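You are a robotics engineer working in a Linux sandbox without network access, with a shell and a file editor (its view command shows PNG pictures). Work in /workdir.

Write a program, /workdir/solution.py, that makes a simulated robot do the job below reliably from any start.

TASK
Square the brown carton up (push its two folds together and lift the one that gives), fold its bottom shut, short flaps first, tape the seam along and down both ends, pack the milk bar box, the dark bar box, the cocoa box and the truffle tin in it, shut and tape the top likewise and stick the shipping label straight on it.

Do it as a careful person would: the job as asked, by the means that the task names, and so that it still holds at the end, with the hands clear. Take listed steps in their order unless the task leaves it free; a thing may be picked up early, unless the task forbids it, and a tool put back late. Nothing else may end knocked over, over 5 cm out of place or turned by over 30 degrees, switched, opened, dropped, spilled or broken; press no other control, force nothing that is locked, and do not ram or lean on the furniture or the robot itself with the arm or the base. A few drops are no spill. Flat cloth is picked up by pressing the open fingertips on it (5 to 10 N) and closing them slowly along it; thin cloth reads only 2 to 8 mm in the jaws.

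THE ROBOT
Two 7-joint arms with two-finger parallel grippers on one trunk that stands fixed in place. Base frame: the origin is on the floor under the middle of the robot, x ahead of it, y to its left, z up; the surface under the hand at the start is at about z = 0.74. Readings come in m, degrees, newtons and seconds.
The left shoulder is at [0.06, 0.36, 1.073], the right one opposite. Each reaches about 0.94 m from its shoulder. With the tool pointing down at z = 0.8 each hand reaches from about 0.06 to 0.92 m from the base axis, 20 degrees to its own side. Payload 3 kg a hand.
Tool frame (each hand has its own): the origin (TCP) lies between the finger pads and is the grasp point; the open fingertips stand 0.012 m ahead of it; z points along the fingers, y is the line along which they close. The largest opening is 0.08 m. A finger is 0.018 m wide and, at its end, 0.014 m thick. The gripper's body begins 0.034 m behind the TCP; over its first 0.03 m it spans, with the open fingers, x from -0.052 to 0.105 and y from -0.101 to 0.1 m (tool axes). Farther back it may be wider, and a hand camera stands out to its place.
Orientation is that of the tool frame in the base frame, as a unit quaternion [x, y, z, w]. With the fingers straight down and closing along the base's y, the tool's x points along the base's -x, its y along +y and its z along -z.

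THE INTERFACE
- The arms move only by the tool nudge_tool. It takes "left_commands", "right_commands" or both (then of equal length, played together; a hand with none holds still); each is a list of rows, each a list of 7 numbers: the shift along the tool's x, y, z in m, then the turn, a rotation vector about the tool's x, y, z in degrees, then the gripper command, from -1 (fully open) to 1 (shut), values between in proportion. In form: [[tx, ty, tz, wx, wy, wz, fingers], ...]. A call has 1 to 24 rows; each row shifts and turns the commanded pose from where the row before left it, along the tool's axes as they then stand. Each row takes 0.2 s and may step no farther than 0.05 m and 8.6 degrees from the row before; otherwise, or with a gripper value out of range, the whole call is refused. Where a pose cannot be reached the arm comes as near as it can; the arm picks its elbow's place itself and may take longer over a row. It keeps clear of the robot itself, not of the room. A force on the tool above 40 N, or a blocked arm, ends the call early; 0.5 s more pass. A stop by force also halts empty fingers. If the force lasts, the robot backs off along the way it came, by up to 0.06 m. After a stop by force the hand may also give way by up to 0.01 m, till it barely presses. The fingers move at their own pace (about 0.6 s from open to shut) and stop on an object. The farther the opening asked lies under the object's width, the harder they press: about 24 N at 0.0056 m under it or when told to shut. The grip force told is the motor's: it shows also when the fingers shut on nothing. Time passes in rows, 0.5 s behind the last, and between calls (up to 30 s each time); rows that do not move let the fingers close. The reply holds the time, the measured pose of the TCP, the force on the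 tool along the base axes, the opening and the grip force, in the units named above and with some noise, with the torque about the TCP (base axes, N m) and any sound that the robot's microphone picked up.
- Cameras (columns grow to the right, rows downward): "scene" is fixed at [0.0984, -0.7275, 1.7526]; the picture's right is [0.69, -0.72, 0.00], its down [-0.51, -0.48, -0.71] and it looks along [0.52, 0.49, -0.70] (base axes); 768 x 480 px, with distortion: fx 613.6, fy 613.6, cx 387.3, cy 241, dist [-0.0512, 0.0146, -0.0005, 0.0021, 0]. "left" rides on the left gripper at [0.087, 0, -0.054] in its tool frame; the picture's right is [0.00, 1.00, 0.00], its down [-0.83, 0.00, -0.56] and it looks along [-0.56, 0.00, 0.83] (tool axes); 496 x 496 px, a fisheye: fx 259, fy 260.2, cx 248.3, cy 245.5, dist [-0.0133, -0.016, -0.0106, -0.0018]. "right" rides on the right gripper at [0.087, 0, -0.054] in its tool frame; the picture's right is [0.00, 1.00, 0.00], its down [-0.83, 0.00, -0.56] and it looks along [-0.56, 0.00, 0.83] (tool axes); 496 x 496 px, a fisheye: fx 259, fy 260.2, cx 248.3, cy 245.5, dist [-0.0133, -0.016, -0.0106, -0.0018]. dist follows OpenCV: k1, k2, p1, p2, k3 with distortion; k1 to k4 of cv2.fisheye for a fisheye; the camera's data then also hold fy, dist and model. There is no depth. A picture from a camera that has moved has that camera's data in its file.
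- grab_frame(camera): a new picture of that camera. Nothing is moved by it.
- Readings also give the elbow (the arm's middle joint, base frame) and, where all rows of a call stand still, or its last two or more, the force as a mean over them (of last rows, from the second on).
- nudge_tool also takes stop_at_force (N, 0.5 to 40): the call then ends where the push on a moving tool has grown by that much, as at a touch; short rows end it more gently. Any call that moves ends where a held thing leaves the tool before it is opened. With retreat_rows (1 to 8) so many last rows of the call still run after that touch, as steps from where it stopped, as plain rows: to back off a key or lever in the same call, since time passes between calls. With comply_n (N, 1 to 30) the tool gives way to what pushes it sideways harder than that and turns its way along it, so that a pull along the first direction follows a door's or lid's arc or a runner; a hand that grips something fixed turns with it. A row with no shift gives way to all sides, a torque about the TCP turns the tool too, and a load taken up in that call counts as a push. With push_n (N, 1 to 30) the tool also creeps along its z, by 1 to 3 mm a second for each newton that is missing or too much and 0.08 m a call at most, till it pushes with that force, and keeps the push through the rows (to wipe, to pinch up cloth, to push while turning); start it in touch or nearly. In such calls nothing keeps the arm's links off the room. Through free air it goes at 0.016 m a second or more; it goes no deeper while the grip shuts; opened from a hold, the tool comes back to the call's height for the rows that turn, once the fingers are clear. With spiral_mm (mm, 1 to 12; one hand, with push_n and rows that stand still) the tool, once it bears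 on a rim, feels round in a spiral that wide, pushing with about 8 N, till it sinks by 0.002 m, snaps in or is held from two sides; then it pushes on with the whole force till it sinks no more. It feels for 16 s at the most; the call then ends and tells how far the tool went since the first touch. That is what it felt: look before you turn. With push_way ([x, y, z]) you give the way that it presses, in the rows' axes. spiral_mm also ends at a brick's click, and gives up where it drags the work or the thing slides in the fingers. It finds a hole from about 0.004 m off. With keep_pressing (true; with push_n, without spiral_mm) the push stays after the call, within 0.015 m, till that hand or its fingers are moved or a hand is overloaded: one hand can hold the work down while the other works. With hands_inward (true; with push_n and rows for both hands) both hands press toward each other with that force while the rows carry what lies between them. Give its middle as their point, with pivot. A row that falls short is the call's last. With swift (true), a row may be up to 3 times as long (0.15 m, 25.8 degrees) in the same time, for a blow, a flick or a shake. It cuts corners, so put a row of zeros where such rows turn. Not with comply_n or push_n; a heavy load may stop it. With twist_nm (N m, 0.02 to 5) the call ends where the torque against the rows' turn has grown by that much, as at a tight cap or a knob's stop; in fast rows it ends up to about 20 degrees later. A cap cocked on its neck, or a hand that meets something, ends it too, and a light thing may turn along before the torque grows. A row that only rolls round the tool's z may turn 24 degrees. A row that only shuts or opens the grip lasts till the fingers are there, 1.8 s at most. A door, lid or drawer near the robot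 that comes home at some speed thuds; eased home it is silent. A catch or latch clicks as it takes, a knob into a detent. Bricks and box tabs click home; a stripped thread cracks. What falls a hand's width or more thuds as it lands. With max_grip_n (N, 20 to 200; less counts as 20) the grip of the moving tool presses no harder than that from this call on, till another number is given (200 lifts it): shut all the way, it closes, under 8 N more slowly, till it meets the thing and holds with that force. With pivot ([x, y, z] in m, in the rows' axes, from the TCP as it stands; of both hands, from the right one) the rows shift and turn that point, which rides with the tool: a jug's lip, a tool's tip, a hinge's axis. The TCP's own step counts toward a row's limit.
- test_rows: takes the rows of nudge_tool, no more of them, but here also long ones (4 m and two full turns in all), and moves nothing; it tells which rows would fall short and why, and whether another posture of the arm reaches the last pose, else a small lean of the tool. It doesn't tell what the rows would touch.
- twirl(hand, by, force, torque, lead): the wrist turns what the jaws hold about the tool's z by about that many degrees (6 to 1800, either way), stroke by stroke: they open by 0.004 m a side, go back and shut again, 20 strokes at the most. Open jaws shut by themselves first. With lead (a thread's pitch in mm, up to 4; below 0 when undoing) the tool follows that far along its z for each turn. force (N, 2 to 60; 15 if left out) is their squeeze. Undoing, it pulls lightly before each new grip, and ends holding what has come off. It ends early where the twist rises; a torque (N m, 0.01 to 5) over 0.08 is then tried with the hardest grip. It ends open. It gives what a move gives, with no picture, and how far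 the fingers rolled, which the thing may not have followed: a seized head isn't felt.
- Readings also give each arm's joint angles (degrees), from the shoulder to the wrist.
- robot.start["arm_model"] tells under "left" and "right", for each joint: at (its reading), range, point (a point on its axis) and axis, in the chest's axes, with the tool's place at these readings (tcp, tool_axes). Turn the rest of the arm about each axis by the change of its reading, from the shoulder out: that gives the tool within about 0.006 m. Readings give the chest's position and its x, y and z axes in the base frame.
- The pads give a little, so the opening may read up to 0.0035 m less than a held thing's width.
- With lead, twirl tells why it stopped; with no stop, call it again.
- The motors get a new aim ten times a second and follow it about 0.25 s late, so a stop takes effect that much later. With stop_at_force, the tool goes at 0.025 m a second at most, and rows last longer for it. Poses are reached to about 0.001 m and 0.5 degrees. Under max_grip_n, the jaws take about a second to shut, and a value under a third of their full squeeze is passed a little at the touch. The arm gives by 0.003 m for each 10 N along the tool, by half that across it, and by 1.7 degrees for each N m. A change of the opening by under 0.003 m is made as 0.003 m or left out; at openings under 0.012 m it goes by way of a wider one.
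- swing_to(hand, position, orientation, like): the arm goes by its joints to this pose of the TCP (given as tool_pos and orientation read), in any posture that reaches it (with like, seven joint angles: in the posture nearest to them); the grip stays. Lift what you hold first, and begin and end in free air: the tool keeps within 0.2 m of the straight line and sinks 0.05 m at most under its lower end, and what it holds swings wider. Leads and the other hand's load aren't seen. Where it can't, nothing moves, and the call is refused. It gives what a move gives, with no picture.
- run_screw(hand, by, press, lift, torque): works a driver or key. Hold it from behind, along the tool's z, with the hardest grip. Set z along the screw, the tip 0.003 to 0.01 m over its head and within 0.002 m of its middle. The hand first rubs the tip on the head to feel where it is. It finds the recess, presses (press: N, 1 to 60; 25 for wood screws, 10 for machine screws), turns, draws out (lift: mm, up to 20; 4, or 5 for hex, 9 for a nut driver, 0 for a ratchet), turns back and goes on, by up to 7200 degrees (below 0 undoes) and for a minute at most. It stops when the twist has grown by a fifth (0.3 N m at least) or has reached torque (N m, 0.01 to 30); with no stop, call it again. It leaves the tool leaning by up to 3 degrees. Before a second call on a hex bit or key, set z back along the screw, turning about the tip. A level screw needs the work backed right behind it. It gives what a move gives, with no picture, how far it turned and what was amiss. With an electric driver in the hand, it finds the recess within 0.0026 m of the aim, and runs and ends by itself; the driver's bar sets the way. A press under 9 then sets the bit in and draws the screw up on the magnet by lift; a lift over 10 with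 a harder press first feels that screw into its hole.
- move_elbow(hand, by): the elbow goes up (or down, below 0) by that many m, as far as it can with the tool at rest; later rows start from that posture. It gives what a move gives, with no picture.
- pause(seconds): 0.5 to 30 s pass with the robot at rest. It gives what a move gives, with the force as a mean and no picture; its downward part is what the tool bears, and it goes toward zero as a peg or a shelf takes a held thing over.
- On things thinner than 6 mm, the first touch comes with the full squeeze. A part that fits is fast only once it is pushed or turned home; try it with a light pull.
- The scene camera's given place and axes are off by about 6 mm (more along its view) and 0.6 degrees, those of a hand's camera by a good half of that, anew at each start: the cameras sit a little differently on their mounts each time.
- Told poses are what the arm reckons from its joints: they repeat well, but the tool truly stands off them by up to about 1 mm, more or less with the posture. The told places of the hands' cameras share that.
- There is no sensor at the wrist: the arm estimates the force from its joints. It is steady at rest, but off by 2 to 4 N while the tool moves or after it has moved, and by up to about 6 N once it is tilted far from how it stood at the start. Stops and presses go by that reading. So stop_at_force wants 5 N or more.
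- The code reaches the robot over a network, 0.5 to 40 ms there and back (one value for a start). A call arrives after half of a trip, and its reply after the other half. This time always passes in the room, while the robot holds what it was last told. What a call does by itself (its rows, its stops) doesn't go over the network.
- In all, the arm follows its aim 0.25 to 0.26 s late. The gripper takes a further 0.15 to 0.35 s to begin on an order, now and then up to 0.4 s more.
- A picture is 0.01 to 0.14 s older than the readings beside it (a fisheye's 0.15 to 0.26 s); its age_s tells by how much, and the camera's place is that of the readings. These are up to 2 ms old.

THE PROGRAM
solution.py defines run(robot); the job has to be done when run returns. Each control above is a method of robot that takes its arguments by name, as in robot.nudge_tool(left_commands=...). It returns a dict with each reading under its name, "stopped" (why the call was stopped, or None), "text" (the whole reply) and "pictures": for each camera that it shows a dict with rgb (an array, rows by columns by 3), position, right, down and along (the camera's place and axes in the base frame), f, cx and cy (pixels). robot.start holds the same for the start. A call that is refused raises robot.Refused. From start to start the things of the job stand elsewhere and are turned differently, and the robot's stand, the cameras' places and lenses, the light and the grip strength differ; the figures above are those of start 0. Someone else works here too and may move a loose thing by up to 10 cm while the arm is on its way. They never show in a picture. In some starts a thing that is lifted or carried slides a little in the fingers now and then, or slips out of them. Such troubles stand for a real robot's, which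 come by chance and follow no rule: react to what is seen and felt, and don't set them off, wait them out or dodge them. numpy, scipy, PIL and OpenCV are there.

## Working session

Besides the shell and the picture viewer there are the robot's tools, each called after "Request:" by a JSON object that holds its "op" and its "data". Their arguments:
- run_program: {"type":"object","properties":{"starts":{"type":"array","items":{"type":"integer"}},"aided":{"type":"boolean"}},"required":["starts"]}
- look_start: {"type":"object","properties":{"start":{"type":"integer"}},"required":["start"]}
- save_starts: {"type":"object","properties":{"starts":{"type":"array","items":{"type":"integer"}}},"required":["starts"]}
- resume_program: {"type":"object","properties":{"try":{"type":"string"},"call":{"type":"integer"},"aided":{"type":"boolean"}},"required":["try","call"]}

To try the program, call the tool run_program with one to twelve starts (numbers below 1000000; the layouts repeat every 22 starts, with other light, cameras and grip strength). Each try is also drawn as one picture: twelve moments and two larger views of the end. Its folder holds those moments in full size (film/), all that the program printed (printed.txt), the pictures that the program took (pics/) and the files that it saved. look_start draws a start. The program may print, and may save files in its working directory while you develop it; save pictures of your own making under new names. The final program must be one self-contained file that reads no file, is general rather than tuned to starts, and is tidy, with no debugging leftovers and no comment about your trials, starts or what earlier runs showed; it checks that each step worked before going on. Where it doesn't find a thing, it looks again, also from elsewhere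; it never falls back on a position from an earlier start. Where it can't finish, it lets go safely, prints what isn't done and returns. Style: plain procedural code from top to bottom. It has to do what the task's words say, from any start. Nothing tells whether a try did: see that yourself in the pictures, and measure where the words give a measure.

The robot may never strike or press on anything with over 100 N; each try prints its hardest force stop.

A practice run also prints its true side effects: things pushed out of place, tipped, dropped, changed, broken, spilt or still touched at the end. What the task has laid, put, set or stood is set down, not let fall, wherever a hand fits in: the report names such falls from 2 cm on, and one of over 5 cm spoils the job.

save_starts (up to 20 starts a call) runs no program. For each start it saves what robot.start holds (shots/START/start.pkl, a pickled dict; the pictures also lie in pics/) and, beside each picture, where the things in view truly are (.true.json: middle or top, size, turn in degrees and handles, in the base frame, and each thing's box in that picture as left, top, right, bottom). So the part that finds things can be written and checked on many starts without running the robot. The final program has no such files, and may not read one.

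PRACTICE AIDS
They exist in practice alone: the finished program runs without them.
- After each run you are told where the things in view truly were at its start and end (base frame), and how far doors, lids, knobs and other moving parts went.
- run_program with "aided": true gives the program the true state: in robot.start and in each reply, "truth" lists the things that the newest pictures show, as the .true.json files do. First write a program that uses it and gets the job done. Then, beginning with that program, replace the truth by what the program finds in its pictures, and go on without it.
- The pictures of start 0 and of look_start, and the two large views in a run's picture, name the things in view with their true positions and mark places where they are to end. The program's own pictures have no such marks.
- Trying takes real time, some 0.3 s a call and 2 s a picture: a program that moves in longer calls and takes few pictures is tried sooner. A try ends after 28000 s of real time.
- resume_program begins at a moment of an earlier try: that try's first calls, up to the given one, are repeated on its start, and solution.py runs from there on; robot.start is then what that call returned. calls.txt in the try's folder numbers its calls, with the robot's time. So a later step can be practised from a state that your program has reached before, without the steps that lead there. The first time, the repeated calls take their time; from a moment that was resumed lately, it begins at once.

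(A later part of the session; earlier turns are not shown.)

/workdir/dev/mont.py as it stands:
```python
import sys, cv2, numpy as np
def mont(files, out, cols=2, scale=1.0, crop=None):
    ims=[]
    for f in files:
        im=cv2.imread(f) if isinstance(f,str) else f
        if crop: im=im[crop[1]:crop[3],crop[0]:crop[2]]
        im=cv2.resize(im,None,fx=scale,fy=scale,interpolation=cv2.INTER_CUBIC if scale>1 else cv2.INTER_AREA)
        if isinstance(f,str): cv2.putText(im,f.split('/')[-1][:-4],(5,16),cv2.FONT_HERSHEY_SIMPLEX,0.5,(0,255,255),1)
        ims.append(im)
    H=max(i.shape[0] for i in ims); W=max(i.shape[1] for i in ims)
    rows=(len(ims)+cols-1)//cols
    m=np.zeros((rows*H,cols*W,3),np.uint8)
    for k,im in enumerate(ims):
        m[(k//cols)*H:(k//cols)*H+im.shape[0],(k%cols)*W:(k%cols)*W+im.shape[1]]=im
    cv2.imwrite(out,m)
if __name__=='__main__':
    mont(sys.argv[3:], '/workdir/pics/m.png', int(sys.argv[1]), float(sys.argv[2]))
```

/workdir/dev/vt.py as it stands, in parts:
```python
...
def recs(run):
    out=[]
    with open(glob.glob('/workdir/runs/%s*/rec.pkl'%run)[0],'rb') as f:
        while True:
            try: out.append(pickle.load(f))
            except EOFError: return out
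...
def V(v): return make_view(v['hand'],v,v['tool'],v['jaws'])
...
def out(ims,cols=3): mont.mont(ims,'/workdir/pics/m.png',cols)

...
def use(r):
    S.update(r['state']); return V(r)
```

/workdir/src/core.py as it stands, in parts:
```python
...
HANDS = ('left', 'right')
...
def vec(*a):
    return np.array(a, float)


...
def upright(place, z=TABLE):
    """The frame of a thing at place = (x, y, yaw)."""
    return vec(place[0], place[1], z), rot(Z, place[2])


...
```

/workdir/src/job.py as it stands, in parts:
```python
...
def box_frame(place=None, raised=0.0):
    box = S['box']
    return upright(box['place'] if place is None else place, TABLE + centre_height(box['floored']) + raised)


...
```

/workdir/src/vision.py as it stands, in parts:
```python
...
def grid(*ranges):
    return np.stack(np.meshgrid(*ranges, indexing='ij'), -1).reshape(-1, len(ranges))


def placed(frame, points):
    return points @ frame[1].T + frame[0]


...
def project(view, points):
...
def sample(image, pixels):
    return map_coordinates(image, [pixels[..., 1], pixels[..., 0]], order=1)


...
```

View /workdir/runs/069_start4/film.png

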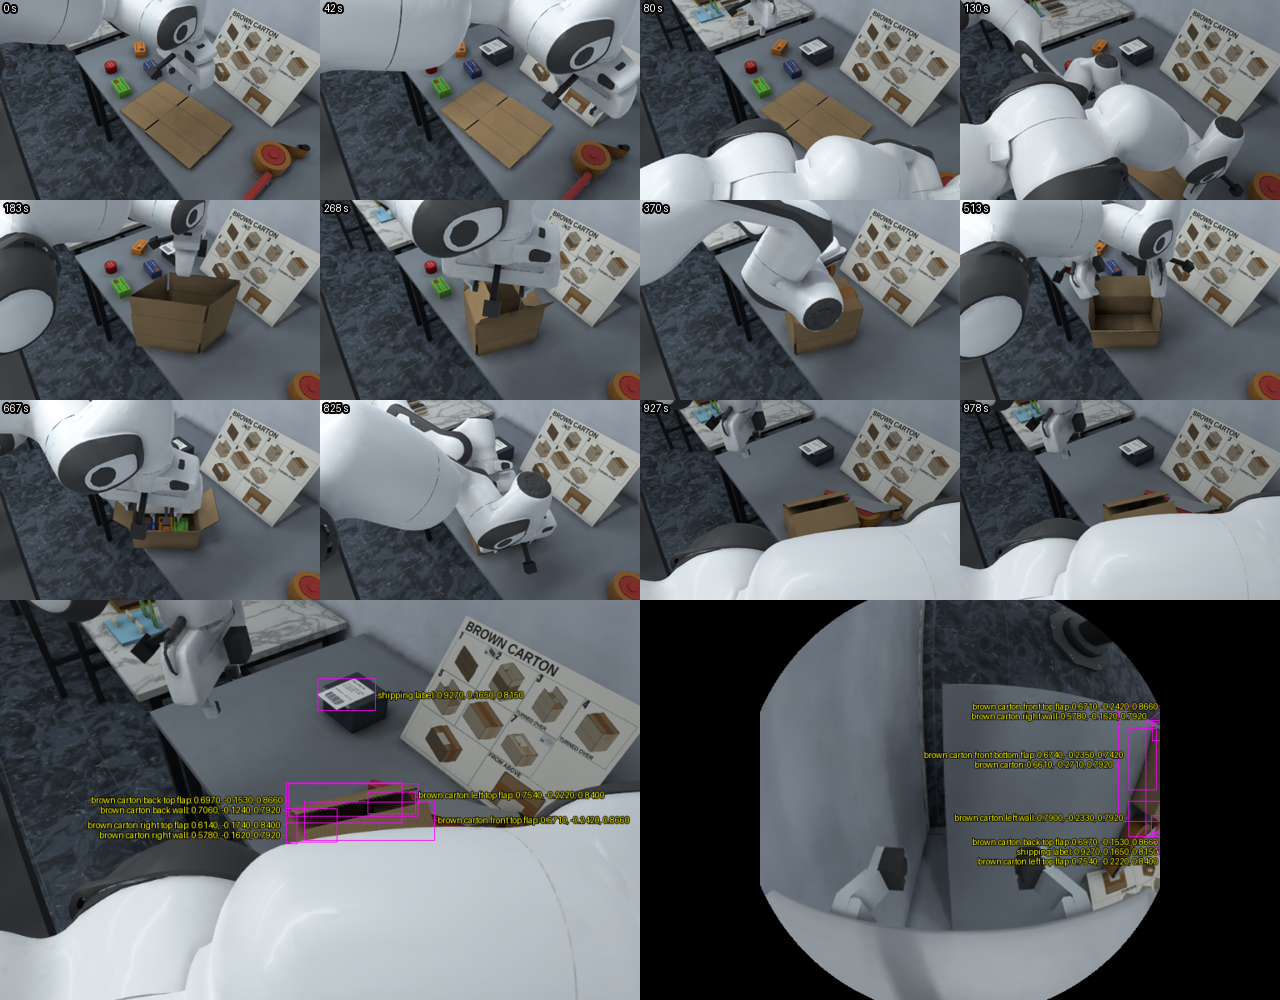

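```bash
cd /workdir; for s in 2 4 5 7 9 10 14; do echo "== $s"; grep -E "gun off|gun grip|held|MOVED (t|m|d|c|r|l)|TROUBLE|cut|inside|missed|thud|label \[" runs/069_start$s/log.txt | sed -e 's/expect:23 < //; s/ < attempt:[0-9]*//; s/; the commanded pose.*//; s/dp\[.*\] g/g/' | cut -c1-150 | awk '{printf "%s | ", $0} END {print ""}' | cut -c1-2600; done
```

```text
== 2
#35 gun grip g21.9/37 | #171 gun grip g21.9/36 | #183 gun off [1.4 1.7 1. ] g21.9 | #211 gun off [0.7 0.6 0.3] g21.9 | #217 cut 50.0 heard: snap 6 6 6 2 2 2 2 2 2 2 2 2 2 2 2 4 4 4 | #307 held milk  [ 0.1 -1.6 -0.3] q1.00 | #307 held off [-0.3  0.2 -0.1] tilt 19 true 19 | #311 held off [ 0.1  0.9 -0.9] tilt 22 true 22 | #316 inside milk bar box ['0.170', '0.000', '0.027', '0.000'] [0.676, -0.218, 0.765] 0 | #340 held dark  [-0.4 -1.6  1.5] q0.81 | #340 held off [ 1.1 -0.1 -0.1] tilt 6 true 6 | #344 held off [ 1.4  0.4 -0.7] tilt 22 true 22 | #349 inside dark bar box ['0.172', '0.100', '0.025', '0.000'] [0.585, -0.149, 0.765] 0 | #374 held cocoa [-0.9 -1.7  0.9] q0.95 | #374 held off [1.4 0.5 0.1] tilt 6 true 6 | #378 held off [ 1.1  0.2 -0.4] tilt 24 true 24 | #383 inside cocoa box ['0.161', '0.104', '0.194', '0.000'] [0.634, -0.179, 0.762] 0 | #406 held truff [ 2.2  1.4 -9.4] q0.86 | #406 held off [-0.4 -0.1 -0.3] tilt 6 true 6 | #410 held off [-0.5 -0.1 -0.4] tilt 0 true 1 | #415 inside truffle tin ['0.154', '0.103', '0.105', '0.109'] [0.636, -0.174, 0.798] 0 | #442 MOVED milk bar box [0.675, -0.218, 0.765] 52.0 [0.735, -0.235, 0.765] 71.0 | #442 MOVED dark bar box [0.585, -0.148, 0.765] -127.0 [0.627, -0.199, 0.765] -108.0 | #442 MOVED cocoa box [0.634, -0.179, 0.761] 52.0 [0.683, -0.212, 0.762] 71.0 | #442 MOVED truffle tin [0.636, -0.173, 0.798] -90.0 [0.684, -0.206, 0.798] -71.0 | #478 gun grip g21.9/37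 | #490 gun off [-0.4  1.4  1. ] g21.9 | #525 gun off [-0.9  0.6  0.6] g21.9 | #531 cut 50.0 heard: snap 6 6 6 4 4 4 4 4 4 6 6* 6 6 6 - 6 6 6 | #554 TROUBLE tape_seam:1123 the tape does not hold all along | #570 gun grip g21.9/36 | #582 gun off [0.3 1.3 1.2] g21.9 | #610 gun off [-0.   1.1  1.6] g21.9 | #616 cut 50.0 heard: ripheard: snap 6 6 6 1 1 1 1 1 1S 1 1 1 1 1 4 2 2 2 | #678 label [0.002 0.001 0.065] q1.00 [0.701, -0.162, 0.845] -110.0 [0.845, 0.845] | 
== 4
#51 gun grip g21.8/44 | #187 gun grip g21.8/44 | #199 gun off [-1.3  0.9  0.9] g21.8 | #228 gun off [-1.8  1.1  1.5] g21.8 | #234 cut 50.0 heard: snap 6 6 6 4 4 4 4 4 4 4 4 4 4 4 4 4 4 4 | #314 MOVED milk bar box [0.613, 0.117, 0.758] 86.0 [0.665, 0.146, 0.758] 88.0 | #315 MOVED milk bar box [0.665, 0.146, 0.758] 88.0 [0.694, 0.163, 0.758] 89.0 | #317 missed milk bar box g67.9/0 | #332 held milk  [ 4.3  0.1 -0.3] q1.00 | #332 held off [-1.9 -0.2 -0.8] tilt 19 true 19 | #336 held off [-1.9 -0.5  0.4] tilt 22 true 22 | #341 inside milk bar box ['0.171', '0.000', '0.004', '0.000'] [0.679, -0.213, 0.765] 0 | #364 held dark  [ 4.5 -0.5 -0.7] q0.93 | #364 held off [-1.7 -0.1 -1. ] tilt 6 true 6 | #368 held off [-1.7 -0.  -0. ] tilt 22 true 22 | #373 inside dark bar box ['0.170', '0.097', '0.011', '0.000'] [0.588, -0.145, 0.765] 0 | #397 held cocoa [1.8 0.3 3.9] q0.93 | #397 held off [-0.5 -0.2 -0. ] tilt 6 true 6 | #401 held off [-0.5 -0.5 -0.4] tilt 24 true 24 | #406 inside cocoa box ['0.157', '0.103', '0.187', '0.000'] [0.638, -0.175, 0.762] 0 | #426 >> heard: thud | #426 >> stopped in row 21 (left hand): the held thing left the tool | #426 TROUBLE go:184 < go_one:194 < travel:220 < stow:1415 < pack:1449 a move was stopped: stopped in row 21 (left hand): the held thing left the tool | #440 inside truffle tin ['0.156',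 '0.107', '0.184', '0.000'] [0.628, 0.093, 0.758] 0 | #455 held truff [ 3.8 -0.1 -3.2] q0.81 | #455 held off [ 2.3 -0.5 -0.3] tilt 6 true 6 | #459 held off [ 1.8 -0.2 -0.4] tilt 0 true 0 | #464 inside truffle tin ['0.150', '0.097', '0.073', '0.111'] [0.639, -0.172, 0.798] 0 | #491 MOVED milk bar box [0.679, -0.213, 0.765] -128.0 [0.734, -0.232, 0.765] -110.0 | #491 MOVED dark bar box [0.588, -0.145, 0.765] 53.0 [0.627, -0.196, 0.765] 72.0 | #491 MOVED cocoa box [0.639, -0.175, 0.761] 54.0 [0.684, -0.209, 0.761] 72.0 | #491 MOVED truffle tin [0.639, -0.172, 0.798] 82.0 [0.684, -0.206, 0.798] 100.0 | #527 gun grip g21.8/44 | #538 gun off [  1.4   0.  -25.8] g21.5 | #550 >> stopped in row 6 (right hand): the held thing left the tool | #550 TROUBLE go:184 < go_one:194 < roll_on:1052 < tape_seam:1089 a move was stopped: stopped in row 6 (right hand): the held thing left the tool | #578 TROUBLE peer:748 < look_at_gun:1002 < take_gun:1026 < tape_seam:1072 the tape gun is not to be seen | #603 TROUBLE peer:748 < look_at_gun:1002 < take_gun:1026 < tape_seam:1072 the tape gun is not to be seen | #628 TROUBLE peer:748 < look_at_gun:1002 < take_gun:1026 < tape_seam:1072 the tape gun is not to be seen | 
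== 5
#32 MOVED dark bar box [0.715, -0.069, 0.758] 175.0 [0.736, -0.051, 0.758] 173.0 | #90 TROUBLE go:184 < go_both:198 < open_flat:827 < erect:878 a move was stopped: stopped in row 18 (left hand): the force on the tool passed its limit | #183 gun grip g22.0/23 | #195 gun off [-0.3  1.2  1.2] g22.0 | #223 gun off [-1.3  0.1 -0.1] g22.0 | #228 cut 46.0 heard: snap 6 9 9 2 2 2 2 2 2 2 2 2 2 2 2 2 2 2 | #318 held milk  [ 2.5 -5.1  2.1] q0.83 | #318 held off [ 0.6  0.  -0.2] tilt 19 true 19 | #322 held off [ 1.1 -0.5  0.7] tilt 22 true 22 | #327 inside milk bar box ['0.166', '0.000', '0.007', '0.000'] [0.679, -0.22, 0.765] 0 | #352 held dark  [ 3.1 -3.   0. ] q0.83 | #352 held off [ 0.2 -0.9 -0.3] tilt 6 true 6 | #356 held off [-0.  -0.9  0.3] tilt 22 true 22 | #361 inside dark bar box ['0.168', '0.108', '0.007', '0.000'] [0.588, -0.145, 0.765] 0 | #384 held cocoa [ 1.8 -1.1  0.9] q1.00 | #384 held off [-0.4 -0.4 -0.5] tilt 6 true 5 | #388 held off [ 0.4 -0.7 -0. ] tilt 24 true 23 | #393 inside cocoa box ['0.164', '0.109', '0.186', '0.000'] [0.631, -0.178, 0.762] 0 | #416 held truff [ 6.4  0.2 -1.8] q0.79 | #416 held off [-0.  -0.3 -0.5] tilt 6 true 6 | #420 held off [-0.3 -0.4 -0.4] tilt 0 true 0 | #425 inside truffle tin ['0.164', '0.106', '0.082', '0.113'] [0.637, -0.172, 0.798] 0 | #453 MOVED milk bar box [0.68, -0.22, 0.765] -128.0 [0.739, -0.237, 0.765] -108.0 | #453 MOVED dark bar box [0.59, -0.144, 0.765] 52.0 [0.628, -0.197, 0.765] 73.0 | #453 MOVED cocoa box [0.633, -0.178, 0.761] 50.0 [0.68, -0.214, 0.761] 70.0 | #453 MOVED truffle tin [0.639, -0.171, 0.798] -11.0 [0.683, -0.206, 0.798] 9.0 | #489 gun grip g22.0/22 | #501 gun off [-0.8  1.5  0. ] g22.0 | #531 gun off [-2.1  0.3 -0.4] g22.0 | #537 cut 50.0 heard: snap 9 9 9 4 4 4 4 4 4 4 4 4 4 4 4 4 4 4 | #599 label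 [ 0.001  0.001 -0.082] q1.00 [0.699, -0.165, 0.845] -108.0 [0.845, 0.845] | 
== 7
#53 gun grip g21.9/43 | #189 gun grip g21.9/42 | #200 gun off [-1.8  1.9 -0.5] g21.9 | #231 gun off [-1.   1.2 -0.7] g21.9 | #237 cut 50.0 heard: ripheard: snap 6 6 6 6 6 6 6 6 6 7 7 7 7 7 7 4 4 4 | #329 held milk  [ 2.6 -0.7  0.5] q1.00 | #329 held off [-1.2 -0.8 -0.1] tilt 19 true 19 | #333 held off [-1.5 -0.4  0.2] tilt 22 true 23 | #338 inside milk bar box ['0.164', '0.000', '0.031', '0.000'] [0.681, -0.216, 0.765] 0 | #361 held dark  [ 1.6 -1.5 -0.1] q0.87 | #361 held off [-0.1 -0.  -0.7] tilt 6 true 6 | #365 held off [ 0.4  0.2 -0.2] tilt 22 true 22 | #370 inside dark bar box ['0.162', '0.101', '0.045', '0.001'] [0.588, -0.15, 0.765] 0 | #393 held cocoa [-0.  -0.5  1.3] q0.98 | #393 held off [0.5 0.1 0.5] tilt 6 true 6 | #397 held off [ 0.9 -0.2  0.7] tilt 24 true 24 | #402 inside cocoa box ['0.161', '0.102', '0.193', '0.000'] [0.636, -0.181, 0.762] 0 | #426 held truff [ 6.2  0.3 -1.9] q0.79 | #426 held off [-0.7  0.  -0.9] tilt 6 true 6 | #430 held off [-1.2 -0.1 -0.8] tilt 0 true 0 | #435 inside truffle tin ['0.150', '0.096', '0.086', '0.113'] [0.641, -0.173, 0.798] 0 | #462 MOVED milk bar box [0.681, -0.217, 0.765] 51.0 [0.737, -0.232, 0.765] 71.0 | #462 MOVED dark bar box [0.589, -0.149, 0.765] -127.0 [0.627, -0.2, 0.765] -108.0 | #462 MOVED cocoa box [0.637, -0.181, 0.761] -128.0 [0.683, -0.213, 0.761] -108.0 | #462 MOVED truffle tin [0.641, -0.173, 0.798] -99.0 [0.684, -0.205, 0.798] -79.0 | #498 gun grip g21.9/42 | #509 gun off [-2.   1.6 -0.7] g21.9 | #540 gun off [-1.2  1.7 -1.2] g21.9 | #546 cut 50.0 heard: ripheard: ripheard: snap 6 6 6 6 6 6 6 6 6 6 6 7 7 7 7 4 4 4 | #608 label [0.003 0.    0.197] q1.00 [0.7, -0.165, 0.845] -108.0 [0.845, 0.845] | 
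== 9
#51 gun grip g22.0/22 | #187 gun grip g22.0/22 | #199 gun off [-1.5  3.   0.4] g22.0 | #229 gun off [0.2 0.1 0.5] g22.0 | #234 cut 46.0 heard: snap 9 9 12 2 2 2 2 2 2 2 2 2 2 2 2 2 2 4 | #324 held milk  [ 0.9 -2.9 -0.2] q1.00 | #324 held off [ 0.2  0.6 -1.3] tilt 19 true 18 | #328 held off [ 0.1  0.6 -0.5] tilt 22 true 22 | #333 inside milk bar box ['0.176', '0.000', '0.036', '0.000'] [0.68, -0.214, 0.765] 0 | #358 held dark  [ 3.  -1.8  0.4] q0.77 | #358 held off [-1.8  0.7 -1.1] tilt 6 true 6 | #362 held off [-2.1  0.6 -0.7] tilt 22 true 22 | #367 inside dark bar box ['0.172', '0.091', '0.025', '0.000'] [0.588, -0.145, 0.765] 0 | #390 held cocoa [ 0.1 -3.2  1.1] q0.96 | #390 held off [ 0.3  0.  -0.3] tilt 6 true 6 | #394 held off [ 0.9 -0.  -1.2] tilt 24 true 24 | #399 inside cocoa box ['0.162', '0.093', '0.202', '0.001'] [0.635, -0.179, 0.762] 0 | #422 held truff [ 4.3  1.5 -5.5] q0.77 | #422 held off [-1.4  0.8  0.7] tilt 6 true 6 | #426 held off [-1.2  0.3  0.4] tilt 0 true 0 | #431 inside truffle tin ['0.154', '0.091', '0.101', '0.113'] [0.641, -0.171, 0.798] 0 | #458 MOVED milk bar box [0.679, -0.214, 0.765] -128.0 [0.735, -0.234, 0.765] -109.0 | #458 MOVED dark bar box [0.588, -0.145, 0.765] 54.0 [0.626, -0.198, 0.765] 72.0 | #458 MOVED cocoa box [0.636, -0.179, 0.761] 53.0 [0.682, -0.215, 0.761] 72.0 | #458 MOVED truffle tin [0.642, -0.171, 0.798] -131.0 [0.685, -0.205, 0.798] -113.0 | #494 gun grip g22.0/22 | #507 gun off [-0.3  2.9  0.6] g22.0 | #538 gun off [ 0.1  0.4 -0.2] g22.0 | #544 cut 50.0 heard: snap 6 9 9 4 4 4 4 4 4 4 4 4 4 4 6 4 4 4 | #604 label [-0.002  0.001  0.01 ] q1.00 [0.696, -0.164, 0.845] -108.0 [0.845, 0.845] | 
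== 10
#202 gun grip g21.9/36 | #213 gun off [-1.   1.2 -0.4] g21.9 | #243 gun off [-0.5  1.7 -0.6] g21.9 | #249 cut 50.0 heard: snap 6 6 6 6 6 6 6 6 6 6 6 6 6 6 6 2 4 4 | #339 held milk  [ 1.9 -0.5 -0. ] q1.00 | #339 held off [-2.5  0.1  0.4] tilt 19 true 19 | #343 held off [-2.6 -0.   0.3] tilt 22 true 22 | #348 inside milk bar box ['0.175', '0.000', '0.009', '0.000'] [0.677, -0.213, 0.765] 0 | #373 held dark  [ 1.2 -1.2 -0.3] q0.85 | #373 held off [-0.5 -0.3  0.1] tilt 6 true 6 | #377 held off [-0.9  0.1  0.7] tilt 22 true 22 | #382 inside dark bar box ['0.167', '0.099', '0.005', '0.000'] [0.584, -0.146, 0.765] 0 | #406 held cocoa [-0.6 -3.6  0.8] q1.00 | #406 held off [ 1.4  0.2 -1.6] tilt 6 true 6 | #410 held off [ 1.8 -0.2 -1. ] tilt 24 true 24 | #415 inside cocoa box ['0.156', '0.101', '0.185', '0.001'] [0.632, -0.177, 0.762] 0 | #439 held truff [-1.6  0.8 -9.2] q0.88 | #439 held off [ 2.   0.4 -0.2] tilt 6 true 6 | #443 held off [ 2.3  0.5 -0.7] tilt 0 true 0 | #448 inside truffle tin ['0.149', '0.099', '0.088', '0.112'] [0.637, -0.174, 0.798] 0 | #470 TROUBLE fold_short_flaps:960 a short flap stands up | #494 TROUBLE fold_short_flaps:960 a short flap stands up | #523 MOVED milk bar box [0.677, -0.212, 0.765] 51.0 [0.733, -0.232, 0.765] 71.0 | #523 MOVED dark bar box [0.586, -0.144, 0.765] -127.0 [0.625, -0.199, 0.765] -108.0 | #523 MOVED truffle tin [0.638, -0.174, 0.798] 169.0 [0.684, -0.209, 0.798] -171.0 | #533 MOVED cocoa box [0.632, -0.177, 0.761] 54.0 [0.68, -0.213, 0.761] 73.0 | #559 gun grip g21.9/36 | #561 >> heard: thud | #561 >> stopped in row 6 (right hand): the held thing left the tool | #561 TROUBLE go:184 < go_one:194 < take_gun:1021 < tape_seam:1072 a move was stopped: stopped in row 6 (right hand): the held thing left the tool | #610 TROUBLE take_gun:1027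 < tape_seam:1072 the tape gun could not be taken | #660 TROUBLE take_gun:1027 < tape_seam:1072 the tape gun could not be taken | #710 TROUBLE take_gun:1027 < tape_seam:1072 the tape gun could not be taken | 
== 14
#64 MOVED dark bar box [0.762, 0.002, 0.758] 98.0 [0.773, 0.059, 0.758] 98.0 | #208 gun grip g22.0/44 | #220 gun off [-1.1  1.8  1.8] g22.0 | #250 gun off [-1.4  1.3  1.6] g22.0 | #256 cut 50.0 heard: snap 9 9 9 6 6 6 6 6 6 6 6 6 6 6 6 2 2 2 | #348 held milk  [ 0.5  1.4 -1.4] q1.00 | #348 held off [-0.2  0.2  0.7] tilt 19 true 19 | #352 held off [-0.   0.3  0.8] tilt 22 true 22 | #357 inside milk bar box ['0.163', '0.000', '0.011', '0.000'] [0.677, -0.216, 0.765] 0 | #380 held dark  [ 1.1 -0.2 -0.2] q0.77 | #380 held off [-0.2 -0.2  0.6] tilt 6 true 6 | #384 held off [-0.2 -0.1  0.7] tilt 22 true 22 | #389 inside dark bar box ['0.167', '0.097', '0.009', '0.000'] [0.584, -0.148, 0.765] 0 | #413 held cocoa [ 2.4 -0.7  1. ] q0.98 | #413 held off [-1.1 -0.1 -1.2] tilt 6 true 6 | #417 held off [-1.6 -0.1 -1.6] tilt 24 true 24 | #422 inside cocoa box ['0.160', '0.096', '0.187', '0.000'] [0.634, -0.18, 0.762] 0 | #445 held truff [ 5.8  0.2 -3. ] q0.71 | #445 held off [-0.3 -0.3 -0.5] tilt 6 true 6 | #449 held off [-0.8  0.1 -0.3] tilt 1 true 1 | #454 inside truffle tin ['0.150', '0.093', '0.093', '0.113'] [0.64, -0.173, 0.798] 0 | #481 MOVED milk bar box [0.677, -0.216, 0.765] -129.0 [0.736, -0.232, 0.765] -109.0 | #481 MOVED dark bar box [0.585, -0.147, 0.765] 52.0 [0.625, -0.199, 0.765] 72.0 | #481 MOVED cocoa box [0.635, -0.18, 0.761] -128.0 [0.683, -0.212, 0.761] -109.0 | #481 MOVED truffle tin [0.641, -0.173, 0.798] 68.0 [0.687, -0.204, 0.798] 87.0 | #517 gun grip g22.0/44 | #529 gun off [-0.8  1.7 -0.4] g22.0 | #560 gun off [-1.9  1.5  0.1] g22.0 | #566 cut 50.0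 heard: ripheard: snap 6 6 6 6 6 6 6 6 6 6 7 7 7 7 7 4 4 4 | #627 label [-0.004  0.001 -0.803] q1.00 [0.694, -0.163, 0.845] -110.0 [0.845, 0.845] | 
```

```bash
cd /workdir; cat > /tmp/t24.py <<'EOF'
exec(open('/workdir/dev/vt.py').read())
ims=[]
for run,calls in (('069_start4',(199,538,567)),('069_start10',(557,576,585))):
    for r in recs(run):
        if r['call'] in calls:
            ims.append(r['rgb'][:,:,::-1].copy()); print(run,r['call'],r['truth']['red tape gun'])
out(ims,3)
EOF
python3 /tmp/t24.py; sed -n '557,566p' runs/069_start10/calls.txt; sed -n '526,552p' runs/069_start4/calls.txt | tr '\n' ';'; ls runs/069_start10/pics | tail -30 | tr '\n' ' '
```

```text
069_start4 199 {'name': 'red tape gun', 'centre': [0.846, -0.253, 1.02], 'size': [0.307, 0.125, 0.058], 'yaw': -19.0, 'tilt': 90, 'foot_top_z': [0.857, 1.183], 'handles': [[0.812, -0.241, 1.108]], 't': 335.4}
069_start4 538 {'name': 'red tape gun', 'centre': [0.854, -0.227, 0.944], 'size': [0.307, 0.125, 0.058], 'yaw': -37.0, 'tilt': 86, 'foot_top_z': [0.78, 1.108], 'handles': [[0.823, -0.211, 1.033]], 't': 872.1}
069_start4 567 {'name': 'red tape gun', 'centre': [0.861, -0.214, 0.767], 'size': [0.307, 0.125, 0.058], 'yaw': -66.0, 'tilt': 176, 'foot_top_z': [0.727, 0.808], 'handles': [[0.839, -0.122, 0.761]], 't': 914.4}
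069_start10 557 {'name': 'red tape gun', 'centre': [0.757, -0.639, 0.769], 'size': [0.307, 0.125, 0.058], 'yaw': -4.0, 'tilt': 0, 'foot_top_z': [0.74, 0.798], 'handles': [[0.662, -0.65, 0.769]], 't': 914.3}
069_start10 576 {'name': 'red tape gun', 'centre': [0.753, -0.72, 0.767], 'size': [0.307, 0.125, 0.058], 'yaw': 23.0, 'tilt': 176, 'foot_top_z': [0.727, 0.808], 'handles': [[0.661, -0.741, 0.761]], 't': 939.1}
069_start10 585 {'name': 'red tape gun', 'centre': [0.753, -0.72, 0.767], 'size': [0.307, 0.125, 0.058], 'yaw': 23.0, 'tilt': 176, 'foot_top_z': [0.727, 0.808], 'handles': [[0.661, -0.741, 0.761]], 't': 951.9}
557 914.3 s grab_frame
558 917.7 s nudge_tool
559 919.8 s nudge_tool
560 920.9 s nudge_tool
561 922.7 s nudge_tool
562 922.7 s grab_frame
563 923.9 s nudge_tool
564 925.3 s nudge_tool
565 926.1 s nudge_tool
566 927.0 s nudge_tool
526 852.5 s nudge_tool;527 854.4 s nudge_tool;528 855.5 s nudge_tool;529 857.2 s nudge_tool;530 858.1 s nudge_tool;531 862.1 s nudge_tool;532 863.9 s nudge_tool;533 864.8 s nudge_tool;534 866.9 s nudge_tool;535 869.0 s nudge_tool;536 871.1 s nudge_tool;537 872.1 s pause;538 872.1 s grab_frame;539 874.6 s nudge_tool;540 875.9 s nudge_tool;541 877.2 s nudge_tool;542 878.5 s nudge_tool;543 880.0 s nudge_tool;544 881.7 s nudge_tool;545 883.5 s nudge_tool;546 885.1 s nudge_tool;547 887.1 s nudge_tool;548 888.8 s nudge_tool;549 890.5 s nudge_tool;550 892.6 s nudge_tool;551 892.6 s grab_frame;552 894.0 s nudge_tool;704_right.json 704_right.png 708_right.json 708_right.png 715_right.json 715_right.png 716_scene.json 716_scene.png 723_left.json 723_left.png 725_right.json 725_right.png 729_right.json 729_right.png 735_right.json 735_right.png 739_right.json 739_right.png 745_right.json 745_right.png 749_right.json 749_right.png 755_right.json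 755_right.png 759_right.json 759_right.png 766_right.json 766_right.png 767_scene.json 767_scene.png 
```

View /workdir/pics/m.png

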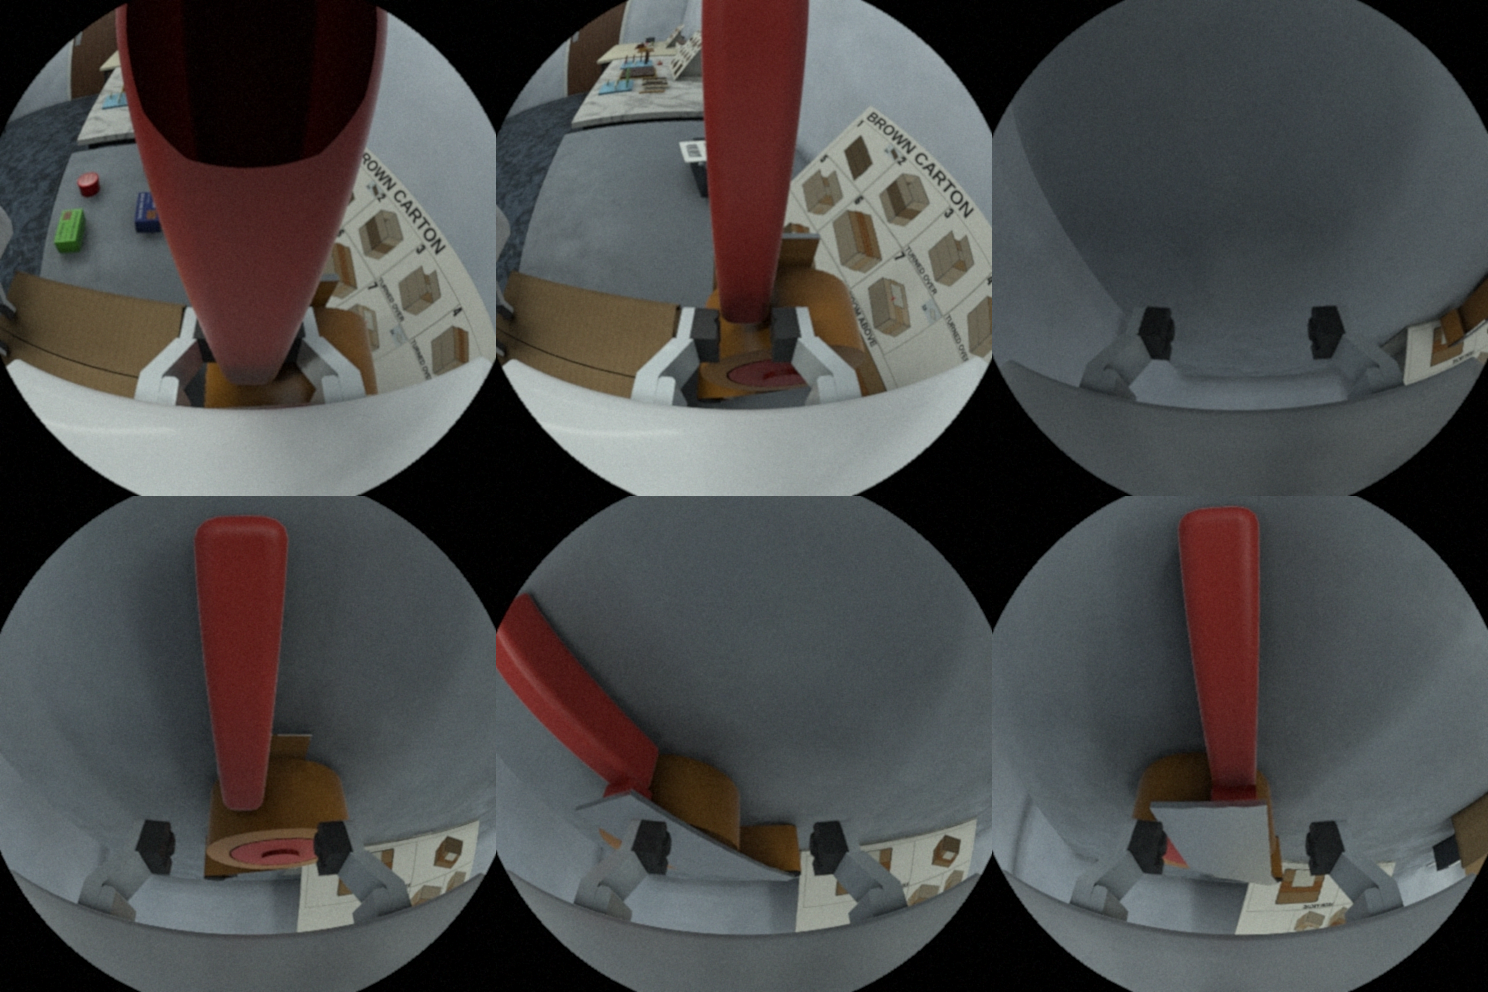

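```bash
cd /workdir; cat > /tmp/t24.py <<'EOF'
exec(open('/workdir/dev/vt.py').read())
ims=[]
def ortho(view,frame,z,k=1600):
    g=grid(np.arange(-0.09,0.09,1/k),np.arange(-0.17,0.17,1/k),[z])[:,[1,0,2]]*vec(1,-1,1)
    px=project(view,placed(frame,g)); n=len(np.arange(-0.09,0.09,1/k))
    im=np.stack([sample(view['rgb'][...,i],px) for i in (2,1,0)],-1).reshape(n,-1,3)
    im=np.clip(im*130,0,255).astype(np.uint8).copy()
    for x in range(-150,151,50): cv2.line(im,(int((x+170)*k/1e3),0),(int((x+170)*k/1e3),8),(0,255,255))
    for y in range(-50,51,50): cv2.line(im,(0,int((90-y)*k/1e3)),(8,int((90-y)*k/1e3)),(0,255,255))
    return im
for run,calls in (('069_start10',(581,)),('069_start4',(575,))):
    for r in recs(run):
        if r['call'] in calls or (r['phase']==0 and r['hand']=='right' and r['call']<4):
            t=r['truth']['red tape gun']; v=use(r) if r['phase'] else V(r)
            ims.append(ortho(v,upright((*t['centre'][:2],t['yaw'])),0.055))
out(ims,2)
EOF
python3 /tmp/t24.py
```

```text
(no output)
```

View /workdir/pics/m.png

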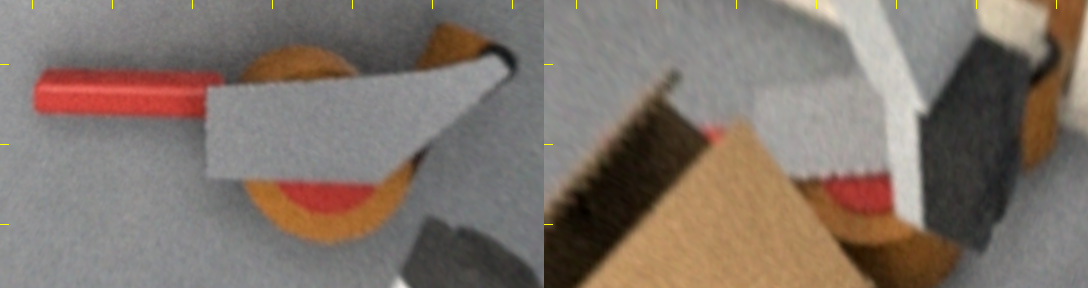

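```bash
cd /workdir; cat > /tmp/t25.py <<'EOF'
exec(open('/workdir/dev/vt.py').read())
ims=[]
def wall(view,frame,k=3000):
    vs,ws=np.arange(0.08,-0.08,-1/k),np.arange(0.06,-0.06,-1/k)
    g=np.array([(-0.114,v,w) for w in ws for v in vs])
    px=project(view,placed(frame,g))
    im=np.stack([sample(view['rgb'][...,i],px) for i in (2,1,0)],-1).reshape(len(ws),-1,3)
    im=np.clip(im*230,0,255).astype(np.uint8).copy()
    for w in (0.0528,0.0318,0.0108,-0.0102): cv2.line(im,(0,int((0.06-w)*k)),(20,int((0.06-w)*k)),(0,255,255))
    return cv2.resize(im,(320,240),interpolation=cv2.INTER_AREA)
for run in sys.argv[1:]:
    R=recs(run)
    for ph in (6,16):
        r=[r for r in R if r['phase']==ph and r['hand']=='left'][-1]
        v=use(r); im=wall(v,box_frame()); cv2.putText(im,'%s %d'%(run,ph),(5,230),0,0.5,(255,255,255)); ims.append(im)
out(ims,4)
EOF
python3 /tmp/t25.py 069_start7 069_start14 069_start9 069_start2; grep -n -B12 -A8 "TROUBLE" runs/069_start5/log.txt | cut -c1-220; grep -A12 "step 13" runs/069_start10/log.txt | cut -c1-200
```

```text
11-#29 slide dark bar box [ 0.717 -0.068 -4.938] -> [ 0.74  -0.049 -4.938]
12-#32 MOVED dark bar box [0.715, -0.069, 0.758] 175.0 [0.736, -0.051, 0.758] 173.0
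13-#37 move dark bar box [ 0.737 -0.051 -7.339] -> [ 0.86   0.221 -7.339]
14-#53 dark  (0.862 0.230 -8) e(3.8 10.6 0.3) q0.69
15-#53 astray []
16-#61 lying (0.731 -0.224 -1) e(1.4 0.7 -0.5) q0.97 a2
17-#61 === step 2 opening the carton t=80
18-#67 drag dp[ 0.3 -0.2  2.9] dr[0.  0.2 0.2] F[3 1 7] g79.6/0 0.0099
19-#75 lying (0.659 -0.215 0) e(0.8 0.9 -0.5) q0.96 a2
20-#79 MOVED brown carton [0.73, -0.225, 0.742] -90.0 [0.658, -0.216, 0.742] -89.0
21-#82 lying (0.660 -0.216 0) e(1.3 -0.2 -0.4) q0.78 a2
22-#90 >> stopped in row 18 (left hand): the force on the tool passed its limit at 40 N (the readings are from after the stop); the commanded pose is now the measured one
23:#90 TROUBLE expect:23 < go:184 < go_both:198 < open_flat:827 < erect:878 < attempt:1564 a move was stopped: stopped in row 18 (left hand): the force on the tool passed its limit at 40 N (the readings are from after th
24-#90 dp[0. 0. 0.] dr[0. 0. 0.] F[ 0 -1  0] g79.7/0 [ 29  59  14  76 -17  46 -10] dp[0. 0. 0.] dr[0. 0. 0.] F[ 1 -1  0] g79.9/0 [  -9   47    6   79   -6   53 -120]
25-#91 KB=0 KT=0 FT=1 LB=0 LT=0 LW=46 RB=-0 RT=1 {'milk ': ([0.627, 0.061, 0.758], -120.0, 0), 'dark ': ([0.858, 0.219, 0.758], 172.0, 0), 'cocoa': ([0.748, 0.184, 0.758], 120.0, 0), 'truff': ([0.601, 0.168, 0.758], -159
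26-#104 lying (0.673 -0.219 30) e(19.4 -31.0 -0.3) q0.95 a42
27-#107 swing right [ 0.543 -0.358  1.06 ] [ -4 -18  -4 155 123  46 -55] [-34 -21  24 156 125  54 -49]
28-#121 lying NOT SEEN q0.14
29-#121 box (0.673 -0.227 -45) e(1.2 2.4 0.1) q0.78 a50 [-1 -1  1  0] true a50 [0, 0, 0, 0]
30-#121 === step 3 squaring it up t=181
31-#127 MOVED brown carton [0.649, -0.301, 0.871] -45.0 [0.671, -0.304, 0.87] -45.0
#456 === step 13 folding the short top flaps t=755
#470 box (0.641 -0.167 -37) e(-1.8 -0.6 -0.0) q0.90 a92 [ 33  66 -30 -39] true a88 [64, 68, -30, -40]
#470 TROUBLE expect:23 < fold_short_flaps:960 < attempt:1564 a short flap stands up
#470 dp[-0.2 -0.3  0.4] dr[ 0.   0.1 -0. ] F[1 0 0] g79.7/0 [ 16   0  24 117   1  55  -4] dp[0.  0.1 0.1] dr[0. 0. 0.] F[1 0 1] g80.1/0 [-18 -25  21 140  16  58 -51]
#471 KB=90 KT=-30 FB=90 FT=-40 LB=90 LT=68 LW=88 RB=90 RT=64 {'brown': ([0.598, -0.229, 0.792], 143.0, 90), 'milk ': ([0.676, -0.213, 0.765], 52.0, 0), 'dark ': ([0.585, -0.146, 0.765], -126.0, 0), 'c
#480 box (0.641 -0.167 -37) e(-2.0 -0.5 -0.1) q0.89 a92 [ 31  66 -31 -38] true a88 [64, 68, -30, -40]
#494 box (0.641 -0.167 -37) e(-1.8 -0.2 -0.5) q0.89 a92 [ 34  66 -30 -39] true a88 [69, 72, -30, -40]
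#494 TROUBLE expect:23 < fold_short_flaps:960 < attempt:1564 a short flap stands up
#494 dp[ 0.1 -0.2 -0.2] dr[ 0.1  0.1 -0.1] F[1 0 0] g79.7/0 [ 11   0  30 117   0  55  -4] dp[-0.1  0.   0.3] dr[-0.1  0.2  0. ] F[ 0  0 -1] g80.1/0 [-17 -25  19 140  16  58 -51]
#495 KB=90 KT=-30 FT=-40 LB=90 LT=72 LW=88 RB=90 RT=69 {'brown': ([0.598, -0.229, 0.792], 143.0, 90), 'milk ': ([0.677, -0.213, 0.765], 51.0, 0), 'dark ': ([0.585, -0.145, 0.765], -127.0, 0), 'cocoa':
#504 box (0.641 -0.167 -37) e(-1.9 -0.3 -0.5) q0.89 a92 [ 32  66 -31 -38] true a88 [69, 72, -30, -40]
#518 box (0.642 -0.166 -38) e(-1.8 -0.3 0.1) q0.89 a92 [ 62  65 -30 -38] true a88 [71, 74, -30, -40]
#518 === step 14 sliding the carton back t=847
```

View /workdir/pics/m.png

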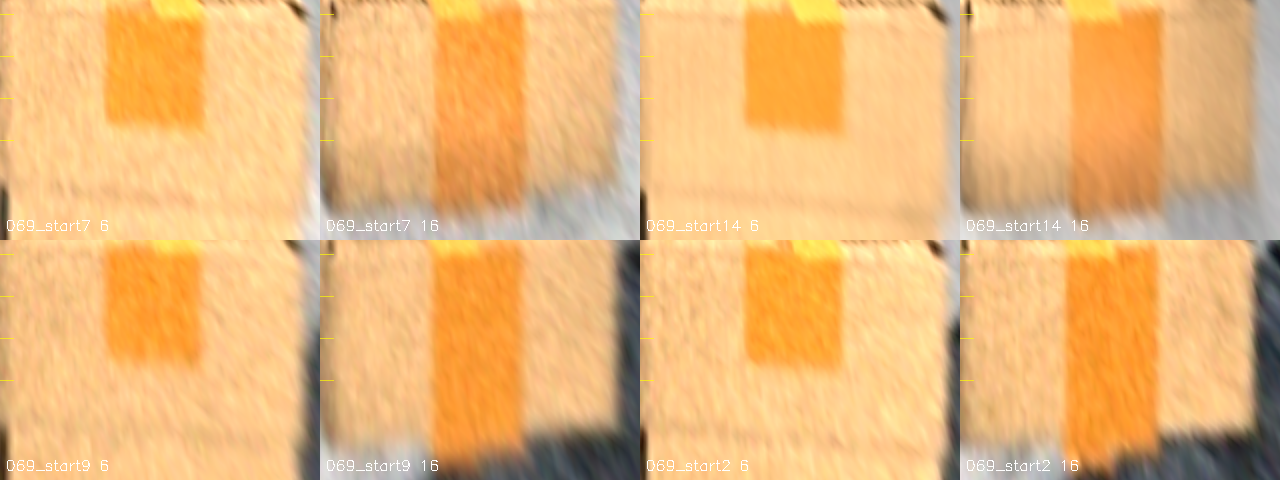

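```bash
cd /workdir; cat > /tmp/t26.py <<'EOF'
exec(open('/workdir/dev/vt.py').read())
ims=[]
def top(view,frame,k=1500):
    us,vs=np.arange(-0.125,0.125,1/k),np.arange(0.06,-0.06,-1/k)
    g=np.array([(u,v,0.0528) for v in vs for u in us])
    px=project(view,placed(frame,g))
    im=np.stack([sample(view['rgb'][...,i],px) for i in (2,1,0)],-1).reshape(len(vs),-1,3)
    return np.clip(im*120,0,255).astype(np.uint8).copy()
for run in sys.argv[1:]:
    R=recs(run)
    for ph in (6,16):
      for h in HANDS:
        r=[r for r in R if r['phase']==ph and r['hand']==h][-1]
        v=use(r); im=top(v,box_frame()); cv2.putText(im,'%s %d %s'%(run,ph,h),(5,170),0,0.5,(255,255,255)); ims.append(im)
out(ims,4)
EOF
python3 /tmp/t26.py 069_start7 069_start14 069_start9 069_start2
```

```text
(no output)
```

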